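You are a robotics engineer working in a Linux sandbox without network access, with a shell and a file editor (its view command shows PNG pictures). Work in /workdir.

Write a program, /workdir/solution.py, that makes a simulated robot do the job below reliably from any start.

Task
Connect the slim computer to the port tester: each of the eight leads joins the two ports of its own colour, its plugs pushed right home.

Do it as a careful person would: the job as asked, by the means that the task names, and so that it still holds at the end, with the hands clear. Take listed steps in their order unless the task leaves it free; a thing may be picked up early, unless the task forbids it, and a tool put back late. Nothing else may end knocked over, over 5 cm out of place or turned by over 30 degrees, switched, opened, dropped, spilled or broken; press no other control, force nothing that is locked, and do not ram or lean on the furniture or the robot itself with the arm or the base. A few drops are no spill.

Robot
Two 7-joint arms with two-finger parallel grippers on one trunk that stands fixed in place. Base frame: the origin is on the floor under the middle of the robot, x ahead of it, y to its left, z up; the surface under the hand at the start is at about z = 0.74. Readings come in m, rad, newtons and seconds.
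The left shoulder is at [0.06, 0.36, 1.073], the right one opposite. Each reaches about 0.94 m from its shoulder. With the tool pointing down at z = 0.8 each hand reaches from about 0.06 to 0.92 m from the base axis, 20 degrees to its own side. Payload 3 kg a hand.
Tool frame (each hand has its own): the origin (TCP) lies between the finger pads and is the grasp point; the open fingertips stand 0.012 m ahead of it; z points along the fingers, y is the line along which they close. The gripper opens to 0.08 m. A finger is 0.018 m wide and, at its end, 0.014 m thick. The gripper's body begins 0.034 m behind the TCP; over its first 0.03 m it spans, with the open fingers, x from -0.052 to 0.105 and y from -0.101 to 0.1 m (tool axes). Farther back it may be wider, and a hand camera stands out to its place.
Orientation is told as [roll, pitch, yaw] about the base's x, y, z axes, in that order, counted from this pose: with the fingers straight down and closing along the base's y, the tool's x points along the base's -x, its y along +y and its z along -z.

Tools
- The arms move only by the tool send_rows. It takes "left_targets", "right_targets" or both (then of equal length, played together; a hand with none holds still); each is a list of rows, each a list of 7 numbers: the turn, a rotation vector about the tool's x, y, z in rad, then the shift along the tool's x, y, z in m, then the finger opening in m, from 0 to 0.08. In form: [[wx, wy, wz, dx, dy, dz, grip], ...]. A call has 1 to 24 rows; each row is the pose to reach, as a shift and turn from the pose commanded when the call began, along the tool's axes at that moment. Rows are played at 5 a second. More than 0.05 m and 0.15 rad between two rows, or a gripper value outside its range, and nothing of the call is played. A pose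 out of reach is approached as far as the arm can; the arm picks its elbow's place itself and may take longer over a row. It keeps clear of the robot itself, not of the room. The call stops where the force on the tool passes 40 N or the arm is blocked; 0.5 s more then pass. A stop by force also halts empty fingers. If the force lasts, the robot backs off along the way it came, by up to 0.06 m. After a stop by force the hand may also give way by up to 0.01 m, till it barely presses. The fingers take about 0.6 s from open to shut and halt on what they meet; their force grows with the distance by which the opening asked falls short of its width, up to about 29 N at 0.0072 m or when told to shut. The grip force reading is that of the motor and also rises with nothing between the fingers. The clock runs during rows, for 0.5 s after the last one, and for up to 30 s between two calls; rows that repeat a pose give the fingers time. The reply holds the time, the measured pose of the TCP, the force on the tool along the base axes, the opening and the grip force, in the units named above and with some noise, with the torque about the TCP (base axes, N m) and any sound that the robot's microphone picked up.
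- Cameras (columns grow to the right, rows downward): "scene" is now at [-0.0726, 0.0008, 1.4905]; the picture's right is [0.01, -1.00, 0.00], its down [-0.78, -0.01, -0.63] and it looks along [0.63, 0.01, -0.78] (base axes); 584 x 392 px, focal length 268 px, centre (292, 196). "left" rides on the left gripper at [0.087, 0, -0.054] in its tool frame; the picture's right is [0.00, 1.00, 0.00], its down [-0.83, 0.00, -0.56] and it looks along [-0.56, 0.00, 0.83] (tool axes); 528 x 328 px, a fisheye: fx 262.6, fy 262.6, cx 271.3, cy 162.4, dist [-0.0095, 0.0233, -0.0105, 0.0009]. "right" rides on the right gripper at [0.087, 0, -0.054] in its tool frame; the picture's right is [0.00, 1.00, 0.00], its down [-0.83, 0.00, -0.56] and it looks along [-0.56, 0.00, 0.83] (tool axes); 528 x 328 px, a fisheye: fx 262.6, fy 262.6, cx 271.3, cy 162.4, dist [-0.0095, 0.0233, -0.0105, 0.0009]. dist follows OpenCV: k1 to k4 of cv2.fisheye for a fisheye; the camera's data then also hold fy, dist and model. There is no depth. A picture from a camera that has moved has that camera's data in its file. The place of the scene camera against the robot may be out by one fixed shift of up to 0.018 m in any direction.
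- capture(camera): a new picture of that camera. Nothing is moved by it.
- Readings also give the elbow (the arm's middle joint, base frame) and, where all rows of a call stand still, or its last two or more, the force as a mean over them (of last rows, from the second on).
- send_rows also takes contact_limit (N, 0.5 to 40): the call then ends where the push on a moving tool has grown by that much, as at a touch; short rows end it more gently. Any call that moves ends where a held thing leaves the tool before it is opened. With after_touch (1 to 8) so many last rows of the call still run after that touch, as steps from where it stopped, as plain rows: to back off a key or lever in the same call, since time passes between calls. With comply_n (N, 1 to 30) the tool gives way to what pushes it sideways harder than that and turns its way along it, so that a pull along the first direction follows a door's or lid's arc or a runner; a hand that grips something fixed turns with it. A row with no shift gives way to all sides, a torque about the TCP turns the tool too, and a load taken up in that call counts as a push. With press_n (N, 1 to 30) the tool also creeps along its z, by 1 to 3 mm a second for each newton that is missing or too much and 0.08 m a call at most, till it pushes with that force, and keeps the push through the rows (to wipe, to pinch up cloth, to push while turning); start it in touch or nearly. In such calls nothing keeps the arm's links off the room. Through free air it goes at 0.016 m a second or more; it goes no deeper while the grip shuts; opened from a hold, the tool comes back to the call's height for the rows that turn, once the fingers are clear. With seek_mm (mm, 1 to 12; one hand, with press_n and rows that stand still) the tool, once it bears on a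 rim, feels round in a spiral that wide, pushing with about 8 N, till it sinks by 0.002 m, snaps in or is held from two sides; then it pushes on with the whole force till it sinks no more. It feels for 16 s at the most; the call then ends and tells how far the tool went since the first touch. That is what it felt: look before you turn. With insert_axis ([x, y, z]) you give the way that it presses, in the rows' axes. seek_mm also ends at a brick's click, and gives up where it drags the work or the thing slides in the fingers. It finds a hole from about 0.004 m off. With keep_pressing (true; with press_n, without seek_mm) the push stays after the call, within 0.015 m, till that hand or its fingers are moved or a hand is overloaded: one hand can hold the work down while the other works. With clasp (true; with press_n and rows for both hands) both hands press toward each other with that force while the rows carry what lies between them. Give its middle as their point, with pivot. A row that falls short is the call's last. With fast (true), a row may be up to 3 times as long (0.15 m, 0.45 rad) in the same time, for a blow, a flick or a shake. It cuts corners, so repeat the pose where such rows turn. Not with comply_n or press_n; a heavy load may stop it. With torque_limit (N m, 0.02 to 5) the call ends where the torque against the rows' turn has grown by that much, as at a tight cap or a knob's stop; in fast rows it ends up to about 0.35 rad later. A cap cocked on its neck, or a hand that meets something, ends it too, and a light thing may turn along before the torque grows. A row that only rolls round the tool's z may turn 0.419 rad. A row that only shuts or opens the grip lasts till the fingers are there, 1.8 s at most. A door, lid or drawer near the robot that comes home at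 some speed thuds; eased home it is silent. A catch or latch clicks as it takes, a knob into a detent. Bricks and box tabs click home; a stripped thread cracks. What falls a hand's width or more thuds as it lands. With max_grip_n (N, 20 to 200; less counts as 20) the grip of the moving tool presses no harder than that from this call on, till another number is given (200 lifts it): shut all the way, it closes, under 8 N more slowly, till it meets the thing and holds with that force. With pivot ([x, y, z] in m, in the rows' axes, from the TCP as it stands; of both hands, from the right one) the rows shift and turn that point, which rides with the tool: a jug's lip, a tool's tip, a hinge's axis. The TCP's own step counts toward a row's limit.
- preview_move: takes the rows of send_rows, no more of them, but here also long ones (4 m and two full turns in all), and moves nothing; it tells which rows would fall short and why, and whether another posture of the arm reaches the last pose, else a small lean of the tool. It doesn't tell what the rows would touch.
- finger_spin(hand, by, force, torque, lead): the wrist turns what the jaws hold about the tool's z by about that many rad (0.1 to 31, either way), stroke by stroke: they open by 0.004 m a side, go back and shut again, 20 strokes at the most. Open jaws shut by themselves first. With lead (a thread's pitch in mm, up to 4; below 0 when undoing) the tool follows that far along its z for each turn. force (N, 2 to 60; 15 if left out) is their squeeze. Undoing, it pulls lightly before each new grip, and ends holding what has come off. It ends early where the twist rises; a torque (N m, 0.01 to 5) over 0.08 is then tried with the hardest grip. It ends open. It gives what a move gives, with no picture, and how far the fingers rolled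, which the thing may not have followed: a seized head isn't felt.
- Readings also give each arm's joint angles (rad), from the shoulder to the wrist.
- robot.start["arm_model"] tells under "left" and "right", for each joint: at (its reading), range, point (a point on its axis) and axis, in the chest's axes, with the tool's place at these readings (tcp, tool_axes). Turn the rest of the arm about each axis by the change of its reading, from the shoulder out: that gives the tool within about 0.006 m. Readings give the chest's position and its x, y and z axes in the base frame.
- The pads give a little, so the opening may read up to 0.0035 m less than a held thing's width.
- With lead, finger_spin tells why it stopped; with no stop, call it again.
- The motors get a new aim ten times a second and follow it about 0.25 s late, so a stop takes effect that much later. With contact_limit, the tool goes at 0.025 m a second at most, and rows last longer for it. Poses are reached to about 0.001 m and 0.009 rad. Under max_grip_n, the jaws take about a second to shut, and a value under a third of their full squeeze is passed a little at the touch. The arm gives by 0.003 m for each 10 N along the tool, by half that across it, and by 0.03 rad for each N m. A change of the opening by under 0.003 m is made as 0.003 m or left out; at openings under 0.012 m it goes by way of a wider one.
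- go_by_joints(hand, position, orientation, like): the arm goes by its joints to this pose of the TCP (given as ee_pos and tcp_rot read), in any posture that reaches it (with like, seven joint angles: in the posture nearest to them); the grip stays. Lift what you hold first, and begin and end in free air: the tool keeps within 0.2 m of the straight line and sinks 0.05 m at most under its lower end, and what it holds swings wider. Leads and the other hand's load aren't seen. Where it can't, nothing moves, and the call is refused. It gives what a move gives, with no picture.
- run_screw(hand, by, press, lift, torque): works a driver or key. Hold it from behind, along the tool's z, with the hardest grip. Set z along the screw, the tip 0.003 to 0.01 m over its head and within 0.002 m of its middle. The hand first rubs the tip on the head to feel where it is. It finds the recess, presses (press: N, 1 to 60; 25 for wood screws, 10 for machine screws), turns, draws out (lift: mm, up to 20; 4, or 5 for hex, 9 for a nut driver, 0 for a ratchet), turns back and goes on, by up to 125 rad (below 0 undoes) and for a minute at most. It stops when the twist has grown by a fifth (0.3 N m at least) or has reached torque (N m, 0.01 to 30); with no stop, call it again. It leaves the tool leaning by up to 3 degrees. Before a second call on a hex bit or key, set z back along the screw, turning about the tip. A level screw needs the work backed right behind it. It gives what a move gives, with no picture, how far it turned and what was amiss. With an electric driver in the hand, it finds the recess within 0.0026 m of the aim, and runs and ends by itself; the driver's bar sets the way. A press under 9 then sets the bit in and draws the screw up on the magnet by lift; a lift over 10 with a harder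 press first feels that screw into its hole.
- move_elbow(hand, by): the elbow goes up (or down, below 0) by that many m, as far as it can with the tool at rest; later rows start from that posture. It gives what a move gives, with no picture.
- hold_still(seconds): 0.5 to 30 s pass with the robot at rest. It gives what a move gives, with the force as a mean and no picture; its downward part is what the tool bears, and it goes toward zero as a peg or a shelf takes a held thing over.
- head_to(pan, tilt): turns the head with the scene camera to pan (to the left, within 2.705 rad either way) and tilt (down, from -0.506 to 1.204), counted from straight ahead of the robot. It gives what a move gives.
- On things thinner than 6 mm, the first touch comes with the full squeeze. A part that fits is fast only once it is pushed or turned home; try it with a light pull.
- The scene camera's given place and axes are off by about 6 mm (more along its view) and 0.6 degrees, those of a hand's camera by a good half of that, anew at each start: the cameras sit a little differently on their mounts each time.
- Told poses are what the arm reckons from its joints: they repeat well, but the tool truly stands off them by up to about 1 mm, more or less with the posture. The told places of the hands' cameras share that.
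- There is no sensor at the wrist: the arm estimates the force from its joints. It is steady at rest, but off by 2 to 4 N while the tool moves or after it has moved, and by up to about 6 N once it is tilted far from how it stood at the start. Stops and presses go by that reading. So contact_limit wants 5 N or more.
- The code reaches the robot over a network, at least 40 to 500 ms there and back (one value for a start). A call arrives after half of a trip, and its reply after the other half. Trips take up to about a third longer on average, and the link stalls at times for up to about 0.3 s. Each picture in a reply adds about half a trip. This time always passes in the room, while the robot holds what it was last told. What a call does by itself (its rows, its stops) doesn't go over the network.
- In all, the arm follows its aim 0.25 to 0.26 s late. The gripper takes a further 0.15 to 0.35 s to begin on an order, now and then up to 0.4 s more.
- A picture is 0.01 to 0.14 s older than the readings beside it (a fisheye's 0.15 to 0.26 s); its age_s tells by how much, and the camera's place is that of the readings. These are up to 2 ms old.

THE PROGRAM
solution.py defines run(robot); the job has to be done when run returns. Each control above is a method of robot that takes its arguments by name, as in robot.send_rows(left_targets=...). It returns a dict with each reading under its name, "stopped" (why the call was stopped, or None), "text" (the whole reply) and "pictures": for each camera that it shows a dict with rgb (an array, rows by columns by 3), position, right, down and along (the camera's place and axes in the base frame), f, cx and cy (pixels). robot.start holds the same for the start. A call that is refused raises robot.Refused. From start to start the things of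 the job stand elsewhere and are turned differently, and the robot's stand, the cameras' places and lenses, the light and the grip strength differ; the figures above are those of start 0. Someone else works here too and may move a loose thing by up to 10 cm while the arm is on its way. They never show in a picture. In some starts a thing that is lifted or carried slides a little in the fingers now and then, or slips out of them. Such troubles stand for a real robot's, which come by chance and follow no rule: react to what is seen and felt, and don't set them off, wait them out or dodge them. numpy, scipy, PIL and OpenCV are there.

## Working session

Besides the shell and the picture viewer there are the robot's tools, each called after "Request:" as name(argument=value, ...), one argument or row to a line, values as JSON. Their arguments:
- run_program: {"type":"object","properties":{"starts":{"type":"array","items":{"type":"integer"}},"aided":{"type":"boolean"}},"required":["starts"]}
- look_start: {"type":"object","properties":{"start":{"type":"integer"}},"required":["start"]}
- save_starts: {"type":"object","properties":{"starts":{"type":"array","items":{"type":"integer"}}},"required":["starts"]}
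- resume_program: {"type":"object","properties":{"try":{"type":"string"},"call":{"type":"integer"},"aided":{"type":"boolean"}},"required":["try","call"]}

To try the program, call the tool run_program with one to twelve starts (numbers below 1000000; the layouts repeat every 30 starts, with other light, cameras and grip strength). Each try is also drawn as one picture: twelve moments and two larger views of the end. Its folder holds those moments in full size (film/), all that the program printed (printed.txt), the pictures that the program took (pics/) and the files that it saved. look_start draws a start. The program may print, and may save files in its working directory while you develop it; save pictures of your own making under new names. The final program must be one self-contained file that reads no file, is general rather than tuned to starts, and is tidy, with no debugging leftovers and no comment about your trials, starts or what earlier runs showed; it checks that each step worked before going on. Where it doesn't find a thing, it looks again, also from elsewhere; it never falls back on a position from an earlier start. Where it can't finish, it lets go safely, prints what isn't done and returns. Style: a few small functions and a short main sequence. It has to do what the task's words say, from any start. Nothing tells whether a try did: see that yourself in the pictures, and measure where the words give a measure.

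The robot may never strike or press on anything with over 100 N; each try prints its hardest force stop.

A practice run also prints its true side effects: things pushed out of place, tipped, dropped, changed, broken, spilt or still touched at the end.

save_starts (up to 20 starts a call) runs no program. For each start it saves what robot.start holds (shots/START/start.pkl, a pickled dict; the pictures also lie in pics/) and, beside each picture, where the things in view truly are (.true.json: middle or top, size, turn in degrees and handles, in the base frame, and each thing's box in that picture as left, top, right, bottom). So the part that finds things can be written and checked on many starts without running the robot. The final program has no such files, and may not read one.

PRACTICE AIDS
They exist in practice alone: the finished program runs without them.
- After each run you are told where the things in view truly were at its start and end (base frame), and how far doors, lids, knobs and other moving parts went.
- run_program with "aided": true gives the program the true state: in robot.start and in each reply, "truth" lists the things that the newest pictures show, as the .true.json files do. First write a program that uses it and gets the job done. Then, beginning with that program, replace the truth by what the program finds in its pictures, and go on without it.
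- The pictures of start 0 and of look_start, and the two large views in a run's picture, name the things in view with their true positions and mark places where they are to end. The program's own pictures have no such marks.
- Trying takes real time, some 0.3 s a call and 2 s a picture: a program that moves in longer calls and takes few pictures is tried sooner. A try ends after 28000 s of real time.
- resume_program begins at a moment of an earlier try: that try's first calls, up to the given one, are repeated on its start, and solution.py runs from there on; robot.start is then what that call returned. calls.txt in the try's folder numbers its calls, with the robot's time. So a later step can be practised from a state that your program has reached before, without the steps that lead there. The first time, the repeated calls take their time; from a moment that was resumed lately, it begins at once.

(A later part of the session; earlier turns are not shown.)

View /workdir/tmp/a.png

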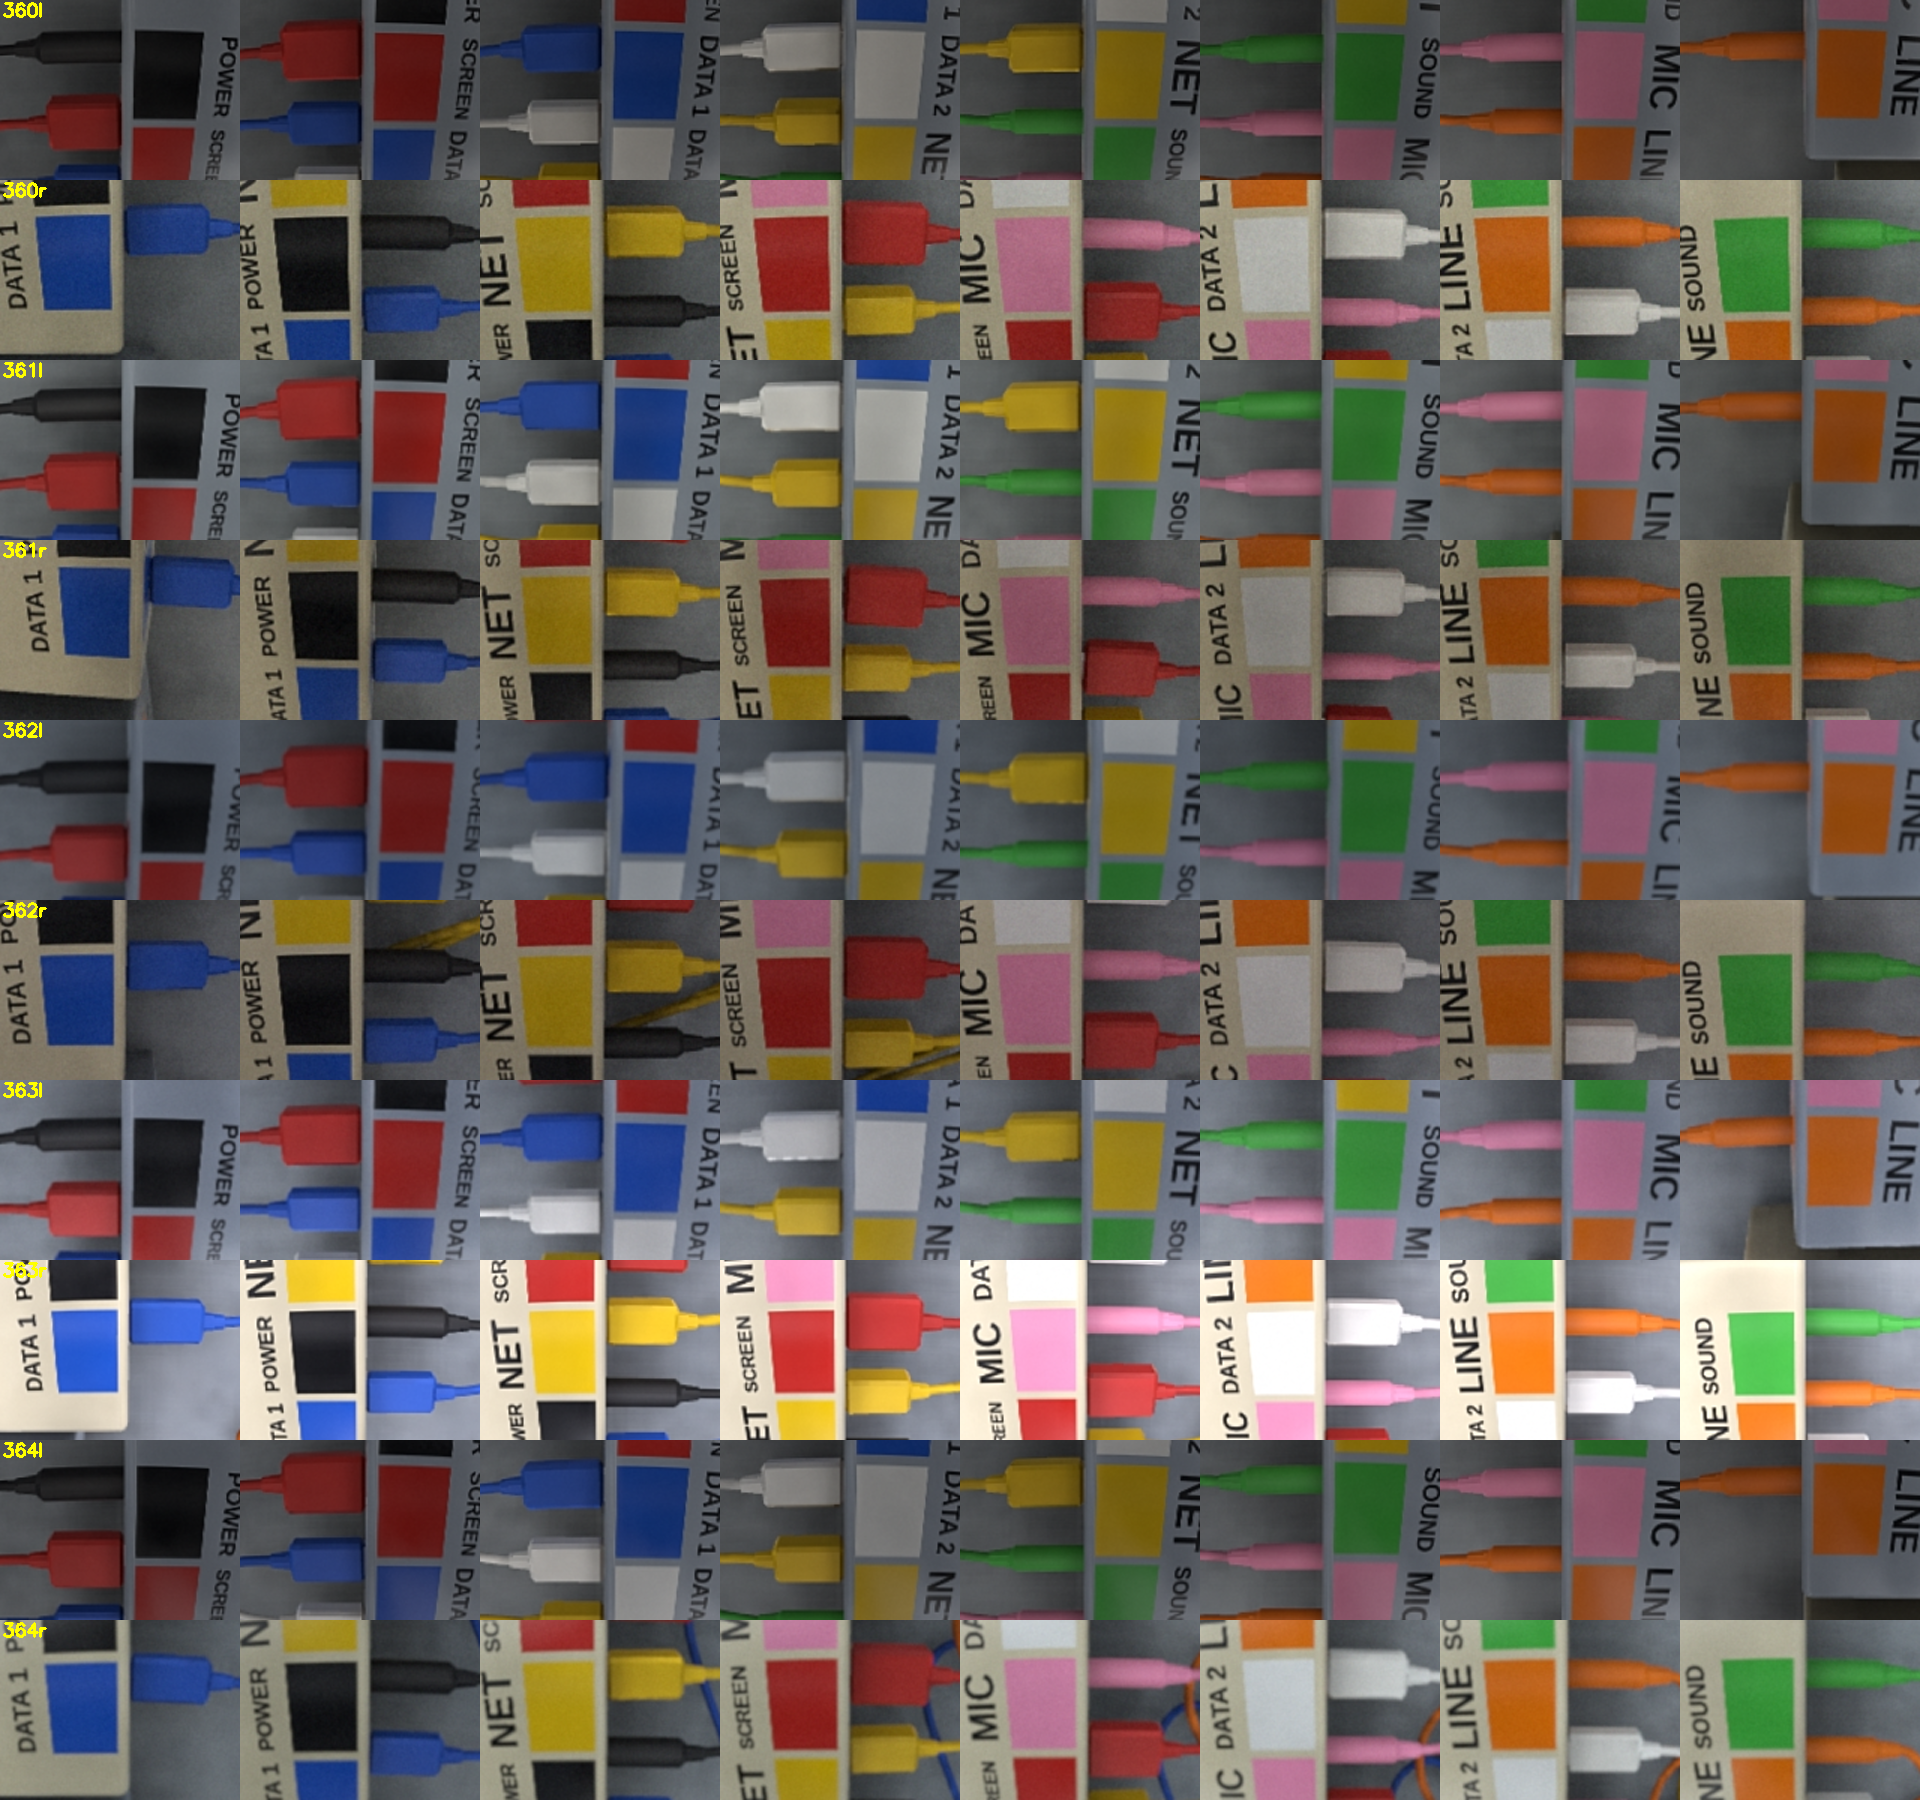

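View /workdir/tmp/b.png

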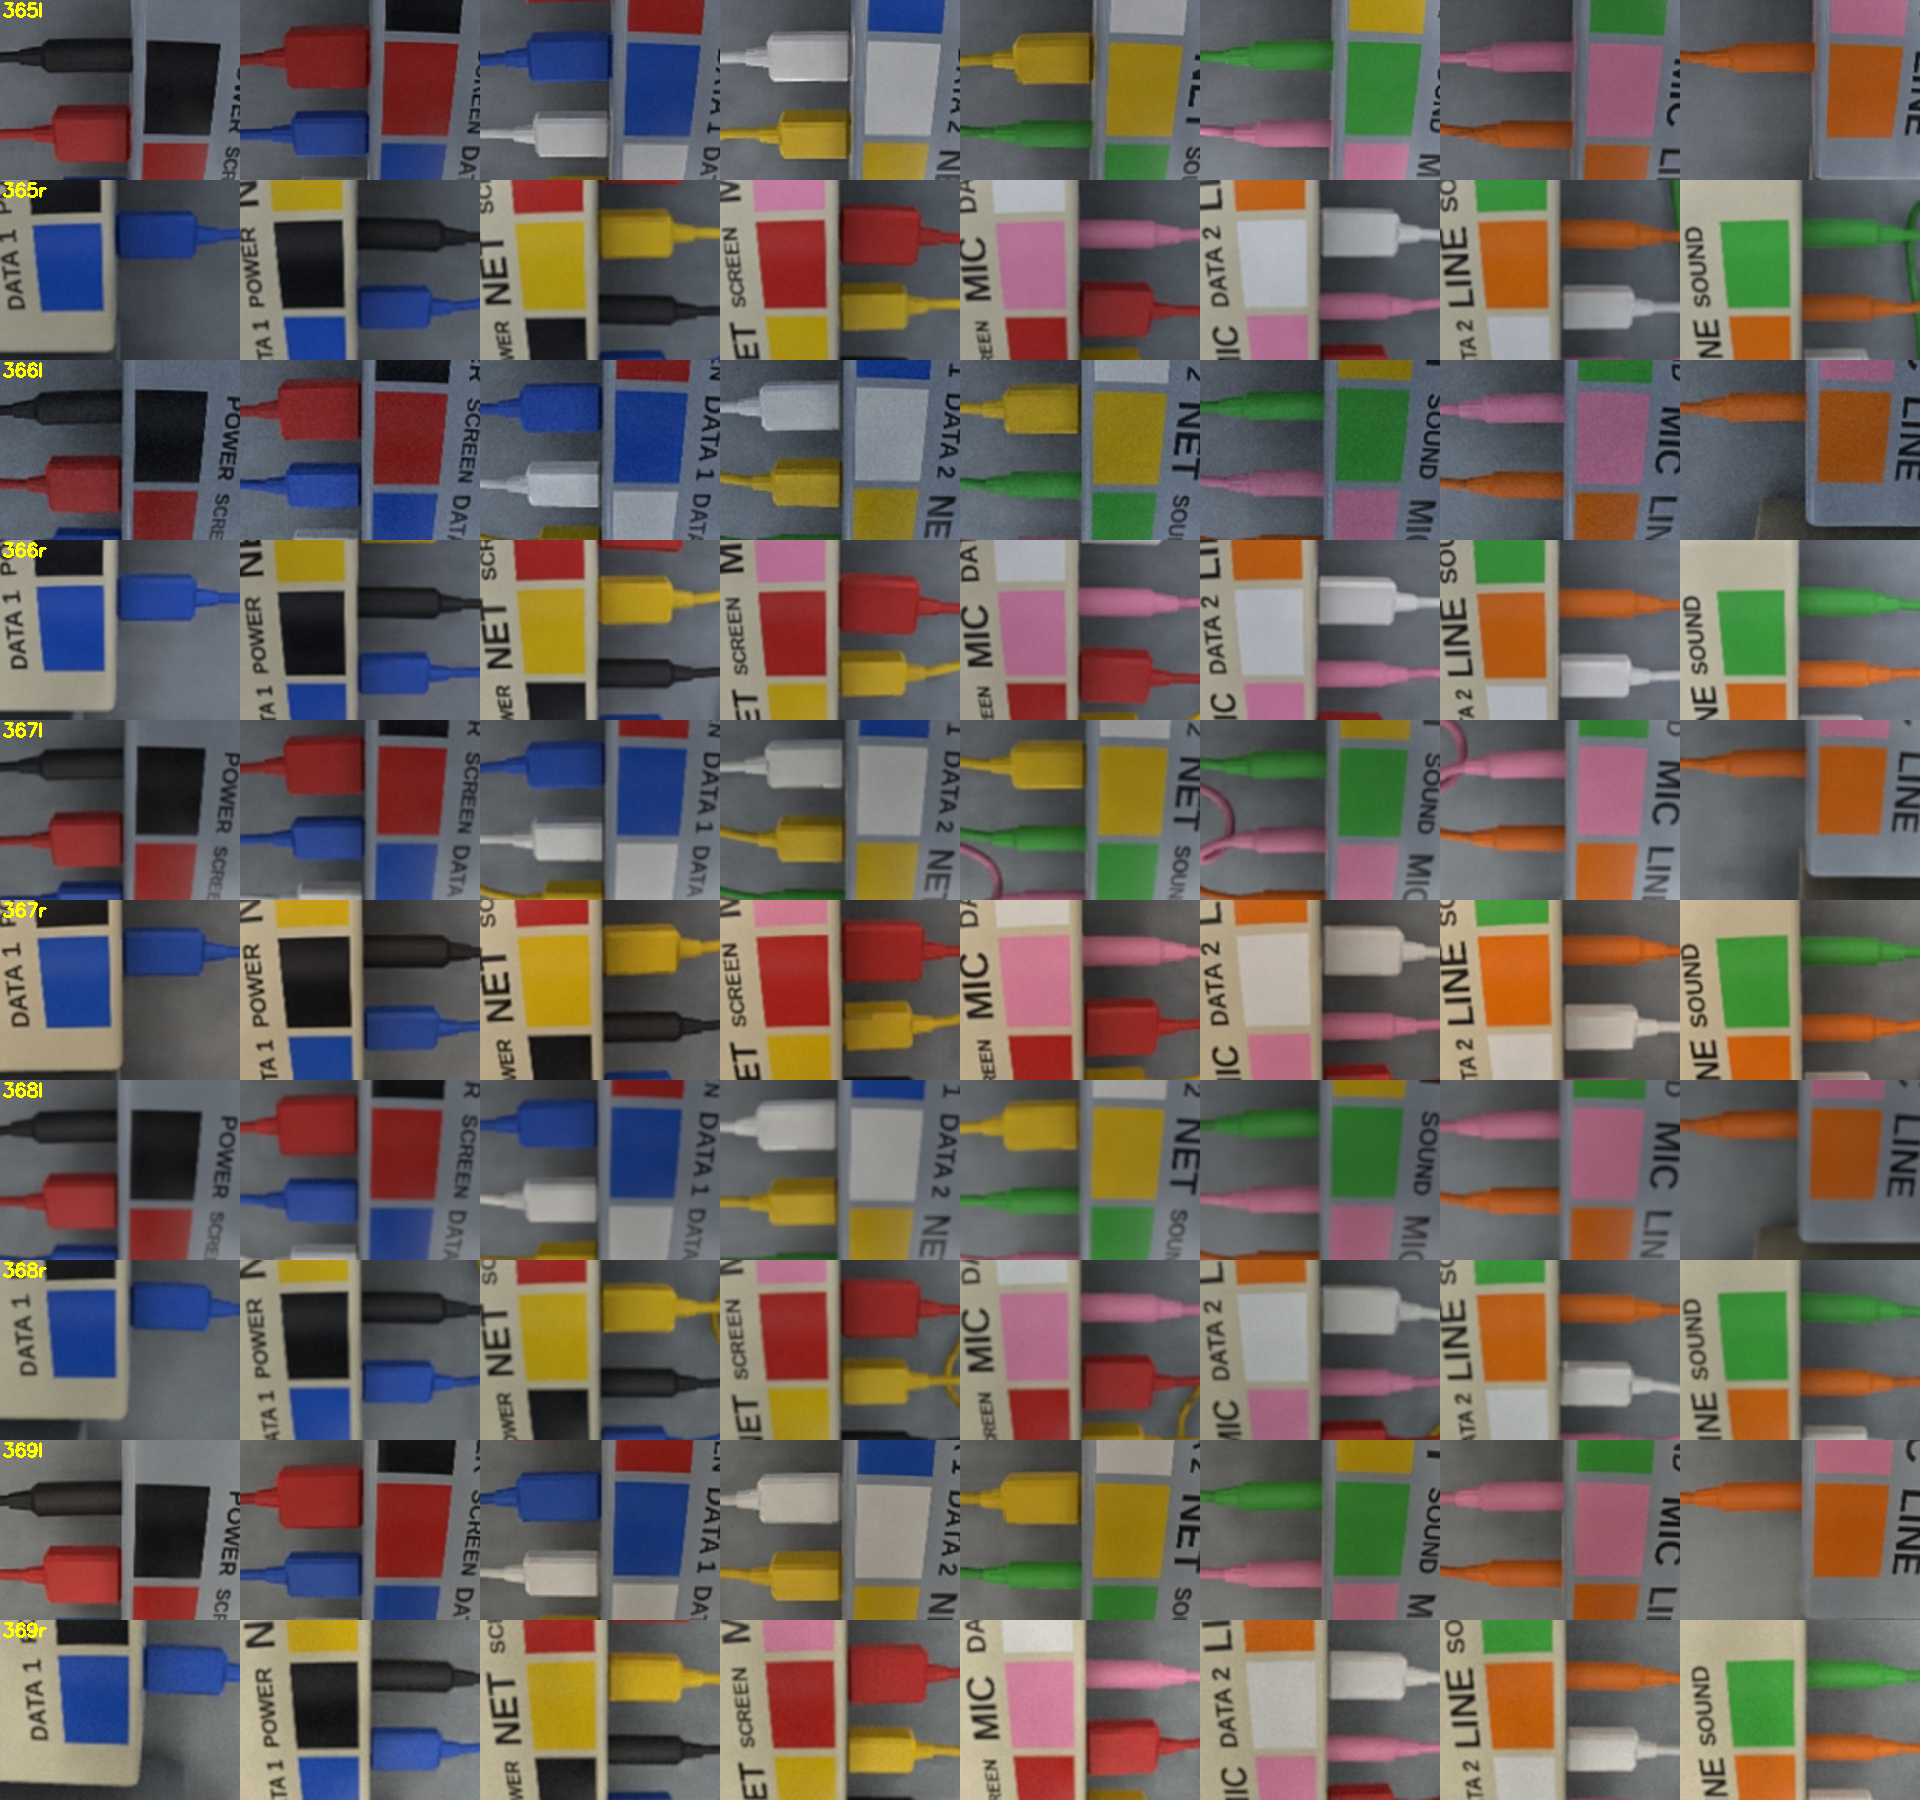

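```bash
cd /workdir; python3 - <<'E'
import os
d='runs/056_start361'
print([f for f in os.listdir(d)][:10])
E
for s in 360 361 362 363 364 365 366 367 368 369; do echo "$s $(awk '{print $4}' runs/056_start$s/calls.txt | sort | uniq -c | tr '\n' ' ')"; done; grep -c -v -E "send_rows$|capture$" runs/056_start361/calls.txt; grep -v -E "send_rows$|capture$" runs/056_start361/calls.txt | head
```

```text
['film', 'calls.txt', 'solution.py', 'printed.txt', 'pics', 'film.png']
360     154 capture      17 go_by_joints       4 move_elbow     850 send_rows 
361     211 capture      13 go_by_joints      12 move_elbow     973 send_rows 
362     170 capture      17 go_by_joints       4 move_elbow     703 send_rows 
363     165 capture       6 go_by_joints       2 move_elbow     642 send_rows 
364     242 capture      22 go_by_joints     876 send_rows 
365     146 capture      11 go_by_joints     599 send_rows 
366     169 capture      13 go_by_joints       8 move_elbow     782 send_rows 
367     141 capture      11 go_by_joints     645 send_rows 
368     164 capture      13 go_by_joints     696 send_rows 
369     159 capture       9 go_by_joints       2 move_elbow     672 send_rows 
25
2 4.7 s go_by_joints
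3 6.8 s go_by_joints
22 35.9 s go_by_joints
115 250.6 s go_by_joints
224 504.5 s go_by_joints
369 733.6 s move_elbow
380 763.0 s move_elbow
381 764.9 s move_elbow
391 793.6 s move_elbow
459 924.5 s move_elbow
```

```bash
cd /workdir; for r in runs/05[3456]_*; do echo "${r#runs/} rows=$(grep -c send_rows $r/calls.txt) elbow=$(grep -c move_elbow $r/calls.txt) joints=$(grep -c go_by_joints $r/calls.txt)"; done | column -c 200; grep -h "# dbg$" dev/p*.py | grep -v -E "^\s*note\(" 
```

```text
        self.rgb = np.zeros(self.points.shape, np.float32); self.sum = 1e-30  # dbg
        w = (seen * np.exp(-away / 0.015))[..., None]; self.rgb = self.rgb + w * rgb; self.sum = self.sum + w  # dbg
    for h in routes: h.look()  # dbg
    dump_plan(plan, plugs)  # dbg
    if covered > 0.3: note("   covered", plug.colour, hand.side, round(covered, 1))  # dbg
            if ahead: hand.look(); note("SLIDE", ahead)  # dbg
        hand.look()  # dbg
    if not square or SCENES: hand.look()  # dbg
        hand.look()  # dbg
        hand.look()  # dbg
        hand.look()  # dbg
        hand.look()  # dbg
    hand.look()  # dbg
        helper.look()  # dbg
        hand.look()  # dbg
    checkpoint(hands)  # dbgbash: column: command not found
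```

```bash
cd /workdir; for r in runs/05[3456]_*; do echo "${r#runs/} rows=$(grep -c send_rows $r/calls.txt) elbow=$(grep -c move_elbow $r/calls.txt) joints=$(grep -c go_by_joints $r/calls.txt)"; done | paste - - - -; for r in runs/05[345]_*; do echo -n "$(grep -c '\] regrip ' $r/log.txt) "; done; cat dev/e7.py | head -30; cat dev/dbg.py | head -70
```

```text
053_start330 rows=591 elbow=0 joints=13	053_start331 rows=609 elbow=0 joints=7	053_start332 rows=630 elbow=0 joints=13	053_start333 rows=627 elbow=2 joints=7
053_start334 rows=690 elbow=0 joints=18	053_start335 rows=644 elbow=0 joints=12	053_start336 rows=599 elbow=0 joints=10	053_start337 rows=645 elbow=0 joints=14
053_start338 rows=680 elbow=0 joints=14	053_start349 rows=858 elbow=0 joints=18	054_start339 rows=648 elbow=0 joints=9	054_start340 rows=721 elbow=4 joints=17
054_start341 rows=664 elbow=2 joints=8	054_start342 rows=623 elbow=0 joints=9	054_start343 rows=705 elbow=6 joints=9	054_start344 rows=641 elbow=2 joints=10
054_start345 rows=628 elbow=0 joints=10	054_start346 rows=864 elbow=0 joints=13	054_start347 rows=799 elbow=6 joints=11	054_start348 rows=711 elbow=8 joints=10
055_start350 rows=665 elbow=0 joints=13	055_start351 rows=663 elbow=0 joints=13	055_start352 rows=663 elbow=0 joints=11	055_start353 rows=823 elbow=10 joints=15
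055_start354 rows=644 elbow=2 joints=11	055_start355 rows=628 elbow=0 joints=11	055_start356 rows=864 elbow=4 joints=13	055_start357 rows=680 elbow=6 joints=12
055_start358 rows=548 elbow=0 joints=6	055_start359 rows=586 elbow=0 joints=9	056_start360 rows=850 elbow=4 joints=17	056_start361 rows=973 elbow=12 joints=13
056_start362 rows=703 elbow=4 joints=17	056_start363 rows=642 elbow=2 joints=6	056_start364 rows=876 elbow=0 joints=22	056_start365 rows=599 elbow=0 joints=11
056_start366 rows=782 elbow=8 joints=13	056_start367 rows=645 elbow=0 joints=11	056_start368 rows=696 elbow=0 joints=13	056_start369 rows=672 elbow=2 joints=9
0 0 0 1 0 0 0 0 0 0 0 2 1 0 3 1 0 0 3 4 0 0 0 5 1 0 2 3 0 0 

LIMIT, SCENES, RESUME = 60, False, None


# ---- development wrapper
import pickle as _pk, time as _tm, traceback as _tb
np.set_printoptions(precision=4, suppress=True, linewidth=170)
_LOG = open("log.txt", "w")
_PICS = {}
_STATE = {"calls": 0, "t": 0.0, "last": {}}
_print = print
def note(*a):
    _print(f"[{_STATE['calls']} t={_STATE['t']:.0f} p{len(_PICS)}]", *a, file=_LOG, flush=True)
class _Spy:
    def __init__(s, r): s._r = r; s.start = r.start; s.Refused = r.Refused; _STATE["last"] = r.start
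    def __getattr__(s, name):
        f = getattr(s._r, name)
        def call(**kw):
            rep = f(**kw); _STATE["calls"] += 1
            if name == "capture":
                c = kw["camera"]; p = dict(rep["pictures"][c]); l = _STATE["last"]
                if c != "scene": p.update(tcp=l[c + "_ee_pos"], rot=l[c + "_tcp_rot"], w=l[c + "_width"])
                p["truth"] = rep.get("truth"); p["side"] = c
                _PICS[f"{len(_PICS)}"] = p
            elif "time" in rep and "left_ee_pos" in rep:
                _STATE["t"] = rep["time"]; _STATE["last"] = rep
                odd = [l for l in rep["text"].split("\n") if l and not l.startswith(("left_", "right_", "time", "chest", "head", "truth", "left j", "right j", "stops so"))]
                if odd: note("   reply:", " | ".join(odd)[:400])
            return rep
        return call
_run = run
def run(robot):
    try: _run(_Spy(robot))
    except Exception: _print(_tb.format_exc()[-1500:])
    finally: _pk.dump(_PICS, open("pics.pkl", "wb"))
print = note
def dump_plan(plan, plugs):
    im = np.uint8(np.clip(plan.rgb / plan.sum, 0, 255)).copy()
    tints = np.array([k.tint for k in KINDS.values()]); tints[0] = (0, 1.4, 1.4)
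    im2 = np.uint8(np.clip(plan.like @ tints * 170, 0, 255))
    im = np.ascontiguousarray(im[::-1, ::-1]); im2 = np.ascontiguousarray(im2[::-1, ::-1])
    for p in plugs:
        kd = KINDS[p.colour]
        uv = np.array(im.shape[1::-1]) - 1 - plan.cells(place(p.frame, [(0, kd.width / 2, 0), (-kd.body, kd.width / 2, 0), (-kd.body, -kd.width / 2, 0), (0, -kd.width / 2, 0), (kd.tip, 0, 0)]))
        cv2.polylines(im2, [np.int32(uv * 8)], True, (255, 255, 255), 1, cv2.LINE_AA, 3)
        cv2.putText(im2, f"{p.colour[:3]}{p.score:.2f}", tuple(np.int32(uv[0] + (-20, -12))), 0, .4, (255, 255, 255), 1)
    tag = "s" if plan.step > 0.0009 else "e"
    cv2.imwrite(f"{tag}{len(_PICS):03d}.jpg", np.hstack([im, im2])[..., ::-1], [1, 92])
def snap_scene(hand):
    if SCENES: hand.robot.capture(camera="scene")
def checkpoint(hands):
    note("CHECKPOINT", _STATE["calls"], [(h.mount.round(6).tolist(), h.numbers(h.box).round(6).tolist(), h.order, sorted(h.home)) for h in hands])
def resumed(hands):
    if not RESUME: return False
    for h, (m, b, o, home) in zip(hands, RESUME):
        h.mount, h.box, h.order, h.home = np.array(m), pose(*b), o, set(home); h.first_box = h.box
    return True
_find_box = find_box
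MOST_STEPS = LIMIT
def find_box(hand):
    if not resumed((hand, hand.other) if hand.side == "left" else (hand.other, hand)): _find_box(hand)
```

Request:
run_program(
  starts=[370,371,372,373,374,375,376,377,378,379],
)

```text
start 370: the program ran to its end; ended at 1651 s after 770 calls; force stops 0; side effects: none; picture: runs/057_start370/film.png
truly, at the start (base frame, m): black test lead middle [0.395, -0.147, 0.743]; black test plug middle [0.335, 0.15, 0.746], turned 16.0 degrees; black test plug middle [0.434, -0.447, 0.746], turned -172.0 degrees; red test lead middle [0.433, 0.007, 0.742]; red test plug middle [0.443, 0.309, 0.745], turned -2.0 degrees; red test plug middle [0.439, -0.295, 0.745], turned -173.0 degrees; blue test lead middle [0.517, -0.105, 0.742]; blue test plug middle [0.515, 0.198, 0.744], turned 0.0 degrees; blue test plug middle [0.52, -0.407, 0.744], turned -180.0 degrees; white test lead middle [0.365, 0.016, 0.743]; white test plug middle [0.36, 0.307, 0.744], turned 16.0 degrees; white test plug middle [0.357, -0.279, 0.744], turned 179.0 degrees; yellow test lead middle [0.467, -0.067, 0.742]; yellow test plug middle [0.452, 0.236, 0.746], turned 3.0 degrees; yellow test plug middle [0.482, -0.37, 0.746], turned -177.0 degrees; green test lead middle [0.566, 0.033, 0.742]
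truly, at the end (base frame, m): black test lead middle [0.463, 0.01, 0.755]; black test plug middle [0.589, 0.205, 0.782], turned -84.0 degrees; black test plug middle [0.593, -0.108, 0.782], turned -99.0 degrees; red test lead middle [0.466, -0.003, 0.755]; red test plug middle [0.592, 0.177, 0.782], turned -87.0 degrees; red test plug middle [0.583, -0.167, 0.782], turned -100.0 degrees; blue test lead middle [0.506, -0.034, 0.757]; blue test plug middle [0.595, 0.145, 0.782], turned -84.0 degrees; blue test plug middle [0.599, -0.078, 0.782], turned -100.0 degrees; white test lead middle [0.459, -0.03, 0.757]; white test plug middle [0.598, 0.116, 0.782], turned -85.0 degrees; white test plug middle [0.573, -0.226, 0.782], turned -100.0 degrees; yellow test lead middle [0.482, -0.06, 0.756]; yellow test plug middle [0.603, 0.087, 0.782], turned -85.0 degrees; yellow test plug middle [0.591, -0.138, 0.782], turned -100.0 degrees; green test lead middle [0.482, -0.07, 0.757]

start 371: the program ran to its end; ended at 2121 s after 885 calls; force stops 1, the hardest at 40 N; side effects: none; picture: runs/057_start371/film.png
truly, at the start (base frame, m): black test lead middle [0.42, 0.01, 0.742]; black test plug middle [0.43, 0.313, 0.746], turned -2.0 degrees; black test plug middle [0.411, -0.294, 0.746], turned 178.0 degrees; red test lead middle [0.528, 0.067, 0.742]; red test plug middle [0.541, 0.369, 0.745], turned -2.0 degrees; red test plug middle [0.515, -0.236, 0.745], turned 178.0 degrees; blue test lead middle [0.618, 0.001, 0.743]; blue test plug middle [0.614, 0.303, 0.744], turned 0.0 degrees; blue test plug middle [0.627, -0.301, 0.744], turned -179.0 degrees; white test lead middle [0.47, 0.054, 0.742]; white test plug middle [0.492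, 0.353, 0.744], turned -2.0 degrees; white test plug middle [0.448, -0.242, 0.744], turned -170.0 degrees; yellow test lead middle [0.56, -0.047, 0.742]; yellow test plug middle [0.569, 0.257, 0.746], turned -2.0 degrees; yellow test plug middle [0.551, -0.35, 0.746], turned 178.0 degrees; green test lead middle [0.653, 0.03, 0.743]
truly, at the end (base frame, m): black test lead middle [0.543, 0.077, 0.76]; black test plug middle [0.665, 0.266, 0.782], turned -79.0 degrees; black test plug middle [0.696, -0.054, 0.782], turned -93.0 degrees; red test lead middle [0.557, 0.045, 0.758]; red test plug middle [0.671, 0.237, 0.782], turned -81.0 degrees; red test plug middle [0.694, -0.114, 0.782], turned -92.0 degrees; blue test lead middle [0.583, 0.02, 0.756]; blue test plug middle [0.676, 0.207, 0.782], turned -80.0 degrees; blue test plug middle [0.698, -0.024, 0.782], turned -92.0 degrees; white test lead middle [0.557, -0.002, 0.758]; white test plug middle [0.681, 0.177, 0.782], turned -80.0 degrees; white test plug middle [0.692, -0.174, 0.781], turned -93.0 degrees; yellow test lead middle [0.58, -0.014, 0.755]; yellow test plug middle [0.69, 0.148, 0.782], turned -80.0 degrees; yellow test plug middle [0.699, -0.084, 0.782], turned -93.0 degrees; green test lead middle [0.593, -0.054, 0.756]

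start 372: the program ran to its end; ended at 1810 s after 843 calls; force stops 1, the hardest at 40 N; side effects: none; picture: runs/057_start372/film.png
truly, at the start (base frame, m): black test lead middle [0.485, 0.062, 0.742]; black test plug middle [0.481, 0.365, 0.746], turned 1.0 degrees; black test plug middle [0.488, -0.242, 0.746], turned -179.0 degrees; red test lead middle [0.561, 0.184, 0.742]; red test plug middle [0.54, 0.486, 0.745], turned 4.0 degrees; red test plug middle [0.583, -0.118, 0.745], turned -176.0 degrees; blue test lead middle [0.674, 0.065, 0.743]; blue test plug middle [0.668, 0.367, 0.744], turned 1.0 degrees; blue test plug middle [0.677, -0.237, 0.744], turned -179.0 degrees; white test lead middle [0.508, 0.162, 0.742]; white test plug middle [0.492, 0.464, 0.744], turned 3.0 degrees; white test plug middle [0.523, -0.14, 0.744], turned -177.0 degrees; yellow test lead middle [0.649, 0.136, 0.742]; yellow test plug middle [0.661, 0.439, 0.746], turned -2.0 degrees; yellow test plug middle [0.637, -0.167, 0.746], turned 178.0 degrees; green test lead middle [0.733, 0.234, 0.742]
truly, at the end (base frame, m): black test lead middle [0.611, 0.196, 0.756]; black test plug middle [0.739, 0.384, 0.781], turned -85.0 degrees; black test plug middle [0.751, 0.051, 0.782], turned -95.0 degrees; red test lead middle [0.618, 0.174, 0.755]; red test plug middle [0.742, 0.355, 0.782], turned -86.0 degrees; red test plug middle [0.748, -0.009, 0.782], turned -95.0 degrees; blue test lead middle [0.645, 0.16, 0.753]; blue test plug middle [0.744, 0.325, 0.782], turned -86.0 degrees; blue test plug middle [0.754, 0.081, 0.782], turned -96.0 degrees; white test lead middle [0.614, 0.118, 0.759]; white test plug middle [0.747, 0.295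, 0.782], turned -86.0 degrees; white test plug middle [0.743, -0.069, 0.782], turned -94.0 degrees; yellow test lead middle [0.643, 0.101, 0.756]; yellow test plug middle [0.752, 0.265, 0.782], turned -86.0 degrees; yellow test plug middle [0.753, 0.02, 0.782], turned -92.0 degrees; green test lead middle [0.633, 0.085, 0.755]

start 373: the program ran to its end; ended at 1632 s after 791 calls; force stops 0; side effects: none; picture: runs/057_start373/film.png
truly, at the start (base frame, m): black test lead middle [0.433, -0.085, 0.742]; black test plug middle [0.418, 0.218, 0.746], turned 3.0 degrees; black test plug middle [0.447, -0.388, 0.746], turned -177.0 degrees; red test lead middle [0.497, 0.116, 0.743]; red test plug middle [0.464, 0.407, 0.745], turned -6.0 degrees; red test plug middle [0.534, -0.177, 0.745], turned -173.0 degrees; blue test lead middle [0.617, -0.016, 0.742]; blue test plug middle [0.612, 0.287, 0.746], turned 2.0 degrees; blue test plug middle [0.624, -0.318, 0.744], turned -178.0 degrees; white test lead middle [0.469, 0.049, 0.744]; white test plug middle [0.493, 0.349, 0.744], turned -3.0 degrees; white test plug middle [0.479, -0.248, 0.745], turned -163.0 degrees; yellow test lead middle [0.567, 0.042, 0.742]; yellow test plug middle [0.563, 0.345, 0.746], turned 1.0 degrees; yellow test plug middle [0.57, -0.262, 0.746], turned -179.0 degrees; green test lead middle [0.665, 0.014, 0.742]
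truly, at the end (base frame, m): black test lead middle [0.561, 0.087, 0.757]; black test plug middle [0.69, 0.282, 0.782], turned -89.0 degrees; black test plug middle [0.689, -0.051, 0.782], turned -87.0 degrees; red test lead middle [0.569, 0.061, 0.757]; red test plug middle [0.691, 0.252, 0.782], turned -89.0 degrees; red test plug middle [0.693, -0.111, 0.782], turned -87.0 degrees; blue test lead middle [0.603, 0.043, 0.756]; blue test plug middle [0.691, 0.222, 0.782], turned -89.0 degrees; blue test plug middle [0.688, -0.021, 0.782], turned -88.0 degrees; white test lead middle [0.587, -0.007, 0.761]; white test plug middle [0.692, 0.192, 0.782], turned -89.0 degrees; white test plug middle [0.696, -0.171, 0.783], turned -87.0 degrees; yellow test lead middle [0.573, 0.028, 0.754]; yellow test plug middle [0.695, 0.162, 0.782], turned -90.0 degrees; yellow test plug middle [0.694, -0.082, 0.782], turned -85.0 degrees; green test lead middle [0.584, -0.028, 0.758]

start 374: the program ran to its end; ended at 1459 s after 740 calls; force stops 0; side effects: none; picture: runs/057_start374/film.png
truly, at the start (base frame, m): black test lead middle [0.364, 0.033, 0.744]; black test plug middle [0.341, 0.332, 0.746], turned -11.0 degrees; black test plug middle [0.413, -0.265, 0.746], turned -172.0 degrees; red test lead middle [0.428, 0.1, 0.742]; red test plug middle [0.428, 0.402, 0.745], turned 0.0 degrees; red test plug middle [0.428, -0.202, 0.745], turned 180.0 degrees; blue test lead middle [0.533, 0.148, 0.743]; blue test plug middle [0.567, 0.448, 0.744], turned -5.0 degrees; blue test plug middle [0.479, -0.149, 0.75], turned 161.0 degrees; white test lead middle [0.366, 0.131, 0.742]; white test plug middle [0.371, 0.432, 0.744], turned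 -1.0 degrees; white test plug middle [0.358, -0.171, 0.744], turned 179.0 degrees; yellow test lead middle [0.498, -0.043, 0.743]; yellow test plug middle [0.46, 0.258, 0.746], turned 6.0 degrees; yellow test plug middle [0.538, -0.344, 0.746], turned -173.0 degrees; green test lead middle [0.549, 0.108, 0.743]
truly, at the end (base frame, m): black test lead middle [0.467, 0.105, 0.759]; black test plug middle [0.592, -0.013, 0.782], turned -91.0 degrees; red test lead middle [0.459, 0.095, 0.757]; red test plug middle [0.578, 0.288, 0.782], turned -81.0 degrees; red test plug middle [0.589, -0.072, 0.782], turned -94.0 degrees; blue test lead middle [0.487, 0.097, 0.758]; blue test plug middle [0.596, 0.017, 0.782], turned -94.0 degrees; white test lead middle [0.455, 0.052, 0.757]; white test plug middle [0.587, 0.229, 0.782], turned -81.0 degrees; white test plug middle [0.585, -0.132, 0.782], turned -94.0 degrees; yellow test lead middle [0.465, 0.043, 0.756]; yellow test plug middle [0.594, 0.199, 0.782], turned -81.0 degrees; yellow test plug middle [0.594, -0.042, 0.782], turned -95.0 degrees; green test lead middle [0.472, -0.028, 0.754]; green test plug middle [0.598, 0.17, 0.782], turned -82.0 degrees; green test plug middle [0.582, -0.192, 0.782], turned -94.0 degrees

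start 375: the program ran to its end; ended at 1893 s after 828 calls; force stops 0; side effects: none; picture: runs/057_start375/film.png
truly, at the start (base frame, m): black test lead middle [0.393, 0.012, 0.743]; black test plug middle [0.373, 0.308, 0.746], turned -12.0 degrees; black test plug middle [0.418, -0.284, 0.746], turned -171.0 degrees; red test lead middle [0.442, 0.11, 0.742]; red test plug middle [0.45, 0.412, 0.745], turned -2.0 degrees; red test plug middle [0.433, -0.193, 0.745], turned 178.0 degrees; blue test lead middle [0.507, 0.034, 0.742]; blue test plug middle [0.512, 0.336, 0.744], turned -1.0 degrees; blue test plug middle [0.502, -0.269, 0.744], turned 179.0 degrees; white test lead middle [0.345, 0.133, 0.742]; white test plug middle [0.339, 0.436, 0.744], turned 0.0 degrees; white test plug middle [0.354, -0.169, 0.744], turned -179.0 degrees; yellow test lead middle [0.453, 0.004, 0.742]; yellow test plug middle [0.466, 0.307, 0.746], turned -7.0 degrees; yellow test plug middle [0.453, -0.299, 0.746], turned -180.0 degrees; green test lead middle [0.594, 0.109, 0.742]
truly, at the end (base frame, m): black test lead middle [0.473, 0.134, 0.757]; black test plug middle [0.594, -0.006, 0.782], turned -86.0 degrees; red test lead middle [0.48, 0.107, 0.755]; red test plug middle [0.61, 0.295, 0.782], turned -90.0 degrees; red test plug middle [0.599, -0.065, 0.782], turned -87.0 degrees; blue test lead middle [0.52, 0.069, 0.755]; blue test plug middle [0.61, 0.265, 0.782], turned -89.0 degrees; blue test plug middle [0.593, 0.024, 0.782], turned -86.0 degrees; white test lead middle [0.477, 0.061, 0.762]; white test plug middle [0.61, 0.235, 0.782], turned -90.0 degrees; white test plug middle [0.602, -0.125, 0.782], turned -87.0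 degrees; yellow test lead middle [0.496, 0.04, 0.756]; yellow test plug middle [0.613, 0.205, 0.782], turned -90.0 degrees; yellow test plug middle [0.6, -0.036, 0.782], turned -85.0 degrees; green test lead middle [0.513, 0.027, 0.754]; green test plug middle [0.612, 0.175, 0.782], turned -90.0 degrees

start 376: the program ran to its end; ended at 2456 s after 1038 calls; force stops 0; side effects: none; picture: runs/057_start376/film.png
truly, at the start (base frame, m): black test lead middle [0.53, 0.08, 0.742]; black test plug middle [0.544, 0.383, 0.746], turned -3.0 degrees; black test plug middle [0.516, -0.224, 0.746], turned 177.0 degrees; red test lead middle [0.624, 0.074, 0.742]; red test plug middle [0.626, 0.377, 0.745], turned 0.0 degrees; red test plug middle [0.622, -0.228, 0.745], turned 180.0 degrees; blue test lead middle [0.737, 0.032, 0.742]; blue test plug middle [0.724, 0.335, 0.744], turned 3.0 degrees; blue test plug middle [0.752, -0.27, 0.744], turned -177.0 degrees; white test lead middle [0.58, 0.086, 0.742]; white test plug middle [0.585, 0.389, 0.744], turned -2.0 degrees; white test plug middle [0.575, -0.216, 0.744], turned 179.0 degrees; yellow test lead middle [0.67, 0.002, 0.742]; yellow test plug middle [0.66, 0.305, 0.746], turned 2.0 degrees; yellow test plug middle [0.679, -0.301, 0.746], turned -178.0 degrees; green test lead middle [0.796, 0.114, 0.742]
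truly, at the end (base frame, m): black test lead middle [0.67, 0.098, 0.755]; black test plug middle [0.807, 0.273, 0.782], turned -89.0 degrees; black test plug middle [0.79, -0.057, 0.782], turned -88.0 degrees; red test lead middle [0.675, 0.049, 0.76]; red test plug middle [0.808, 0.243, 0.782], turned -89.0 degrees; red test plug middle [0.793, -0.117, 0.782], turned -89.0 degrees; blue test lead middle [0.674, 0.055, 0.756]; blue test plug middle [0.808, 0.213, 0.782], turned -90.0 degrees; blue test plug middle [0.789, -0.028, 0.782], turned -85.0 degrees; white test lead middle [0.67, 0.008, 0.763]; white test plug middle [0.809, 0.183, 0.782], turned -89.0 degrees; white test plug middle [0.795, -0.177, 0.782], turned -88.0 degrees; yellow test lead middle [0.68, 0.007, 0.754]; yellow test plug middle [0.812, 0.153, 0.782], turned -89.0 degrees; yellow test plug middle [0.795, -0.088, 0.782], turned -86.0 degrees; green test lead middle [0.7, -0.029, 0.755]

start 377: the program ran to its end; ended at 1812 s after 758 calls; force stops 0; side effects: none; picture: runs/057_start377/film.png
truly, at the start (base frame, m): black test lead middle [0.521, -0.089, 0.745]; black test plug middle [0.688, 0.12, 0.747], turned -75.0 degrees; black test plug middle [0.489, -0.379, 0.746], turned -180.0 degrees; red test lead middle [0.578, -0.012, 0.742]; red test plug middle [0.58, 0.29, 0.745], turned 0.0 degrees; red test plug middle [0.564, -0.314, 0.745], turned 173.0 degrees; blue test lead middle [0.663, -0.099, 0.742]; blue test plug middle [0.675, 0.203, 0.744], turned -2.0 degrees; blue test plug middle [0.651, -0.402, 0.744], turned 178.0 degrees; white test lead middle [0.493, 0.033, 0.742]; white test plug middle [0.48, 0.335, 0.744], turned 0.0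 degrees; white test plug middle [0.505, -0.27, 0.744], turned -178.0 degrees; yellow test lead middle [0.593, -0.077, 0.742]; yellow test plug middle [0.604, 0.226, 0.746], turned -2.0 degrees; yellow test plug middle [0.584, -0.38, 0.746], turned -180.0 degrees; green test lead middle [0.709, 0.019, 0.742]
truly, at the end (base frame, m): black test lead middle [0.624, 0.032, 0.756]; black test plug middle [0.75, 0.23, 0.782], turned -90.0 degrees; black test plug middle [0.737, -0.097, 0.781], turned -93.0 degrees; red test lead middle [0.621, -0.002, 0.757]; red test plug middle [0.751, 0.2, 0.782], turned -89.0 degrees; red test plug middle [0.735, -0.157, 0.782], turned -92.0 degrees; blue test lead middle [0.64, -0.013, 0.756]; blue test plug middle [0.751, 0.17, 0.782], turned -89.0 degrees; blue test plug middle [0.739, -0.067, 0.782], turned -92.0 degrees; white test lead middle [0.61, -0.036, 0.756]; white test plug middle [0.751, 0.14, 0.782], turned -89.0 degrees; white test plug middle [0.732, -0.217, 0.782], turned -93.0 degrees; yellow test lead middle [0.623, -0.043, 0.756]; yellow test plug middle [0.755, 0.11, 0.782], turned -90.0 degrees; yellow test plug middle [0.74, -0.127, 0.782], turned -93.0 degrees; green test lead middle [0.646, -0.064, 0.755]

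start 378: the program ran to its end; ended at 1547 s after 736 calls; force stops 0; side effects: none; picture: runs/057_start378/film.png
truly, at the start (base frame, m): black test lead middle [0.489, 0.116, 0.742]; black test plug middle [0.498, 0.42, 0.746], turned -2.0 degrees; black test plug middle [0.48, -0.187, 0.746], turned 178.0 degrees; red test lead middle [0.571, 0.072, 0.742]; red test plug middle [0.579, 0.375, 0.745], turned -1.0 degrees; red test plug middle [0.564, -0.23, 0.745], turned 179.0 degrees; blue test lead middle [0.667, 0.04, 0.742]; blue test plug middle [0.664, 0.343, 0.744], turned 1.0 degrees; blue test plug middle [0.671, -0.262, 0.744], turned -179.0 degrees; white test lead middle [0.524, 0.136, 0.742]; white test plug middle [0.533, 0.439, 0.744], turned -2.0 degrees; white test plug middle [0.515, -0.166, 0.744], turned 178.0 degrees; yellow test lead middle [0.604, 0.024, 0.743]; yellow test plug middle [0.563, 0.321, 0.747], turned 23.0 degrees; yellow test plug middle [0.605, -0.279, 0.746], turned 179.0 degrees; green test lead middle [0.687, 0.119, 0.742]
truly, at the end (base frame, m): black test lead middle [0.61, 0.122, 0.756]; black test plug middle [0.729, 0.327, 0.782], turned -90.0 degrees; black test plug middle [0.725, -0.009, 0.782], turned -86.0 degrees; red test lead middle [0.61, 0.089, 0.757]; red test plug middle [0.729, 0.296, 0.782], turned -89.0 degrees; red test plug middle [0.729, -0.068, 0.782], turned -87.0 degrees; blue test lead middle [0.64, 0.07, 0.757]; blue test plug middle [0.729, 0.266, 0.782], turned -90.0 degrees; blue test plug middle [0.723, 0.021, 0.782], turned -84.0 degrees; white test lead middle [0.604, 0.049, 0.756]; white test plug middle [0.728, 0.237, 0.782], turned -91.0 degrees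; white test plug middle [0.733, -0.128, 0.781], turned -87.0 degrees; yellow test lead middle [0.62, 0.042, 0.757]; yellow test plug middle [0.731, 0.207, 0.782], turned -91.0 degrees; yellow test plug middle [0.73, -0.039, 0.782], turned -84.0 degrees; green test lead middle [0.628, 0.021, 0.757]

start 379: the program ran to its end; ended at 1676 s after 807 calls; force stops 0; side effects: none; picture: runs/057_start379/film.png
truly, at the start (base frame, m): black test lead middle [0.483, 0.013, 0.742]; black test plug middle [0.489, 0.317, 0.746], turned -1.0 degrees; black test plug middle [0.476, -0.291, 0.746], turned 179.0 degrees; red test lead middle [0.622, -0.02, 0.742]; red test plug middle [0.614, 0.281, 0.745], turned 10.0 degrees; red test plug middle [0.628, -0.322, 0.745], turned -178.0 degrees; blue test lead middle [0.66, -0.051, 0.742]; blue test plug middle [0.655, 0.252, 0.744], turned 1.0 degrees; blue test plug middle [0.665, -0.353, 0.744], turned -179.0 degrees; white test lead middle [0.562, 0.089, 0.742]; white test plug middle [0.613, 0.383, 0.744], turned -21.0 degrees; white test plug middle [0.517, -0.207, 0.744], turned 173.0 degrees; yellow test lead middle [0.599, -0.082, 0.742]; yellow test plug middle [0.607, 0.221, 0.746], turned -2.0 degrees; yellow test plug middle [0.588, -0.386, 0.746], turned 177.0 degrees; green test lead middle [0.72, -0.054, 0.742]
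truly, at the end (base frame, m): black test lead middle [0.601, 0.031, 0.761]; black test plug middle [0.715, 0.232, 0.782], turned -85.0 degrees; black test plug middle [0.732, -0.089, 0.782], turned -92.0 degrees; red test lead middle [0.623, -0.012, 0.755]; red test plug middle [0.718, 0.202, 0.782], turned -85.0 degrees; red test plug middle [0.729, -0.15, 0.782], turned -88.0 degrees; blue test lead middle [0.652, -0.011, 0.757]; blue test plug middle [0.721, 0.172, 0.782], turned -85.0 degrees; blue test plug middle [0.733, -0.059, 0.782], turned -92.0 degrees; white test lead middle [0.597, -0.029, 0.757]; white test plug middle [0.723, 0.142, 0.782], turned -86.0 degrees; white test plug middle [0.728, -0.209, 0.782], turned -92.0 degrees; yellow test lead middle [0.614, -0.042, 0.758]; yellow test plug middle [0.728, 0.113, 0.782], turned -85.0 degrees; yellow test plug middle [0.734, -0.12, 0.782], turned -90.0 degrees; green test lead middle [0.621, -0.065, 0.764]
```

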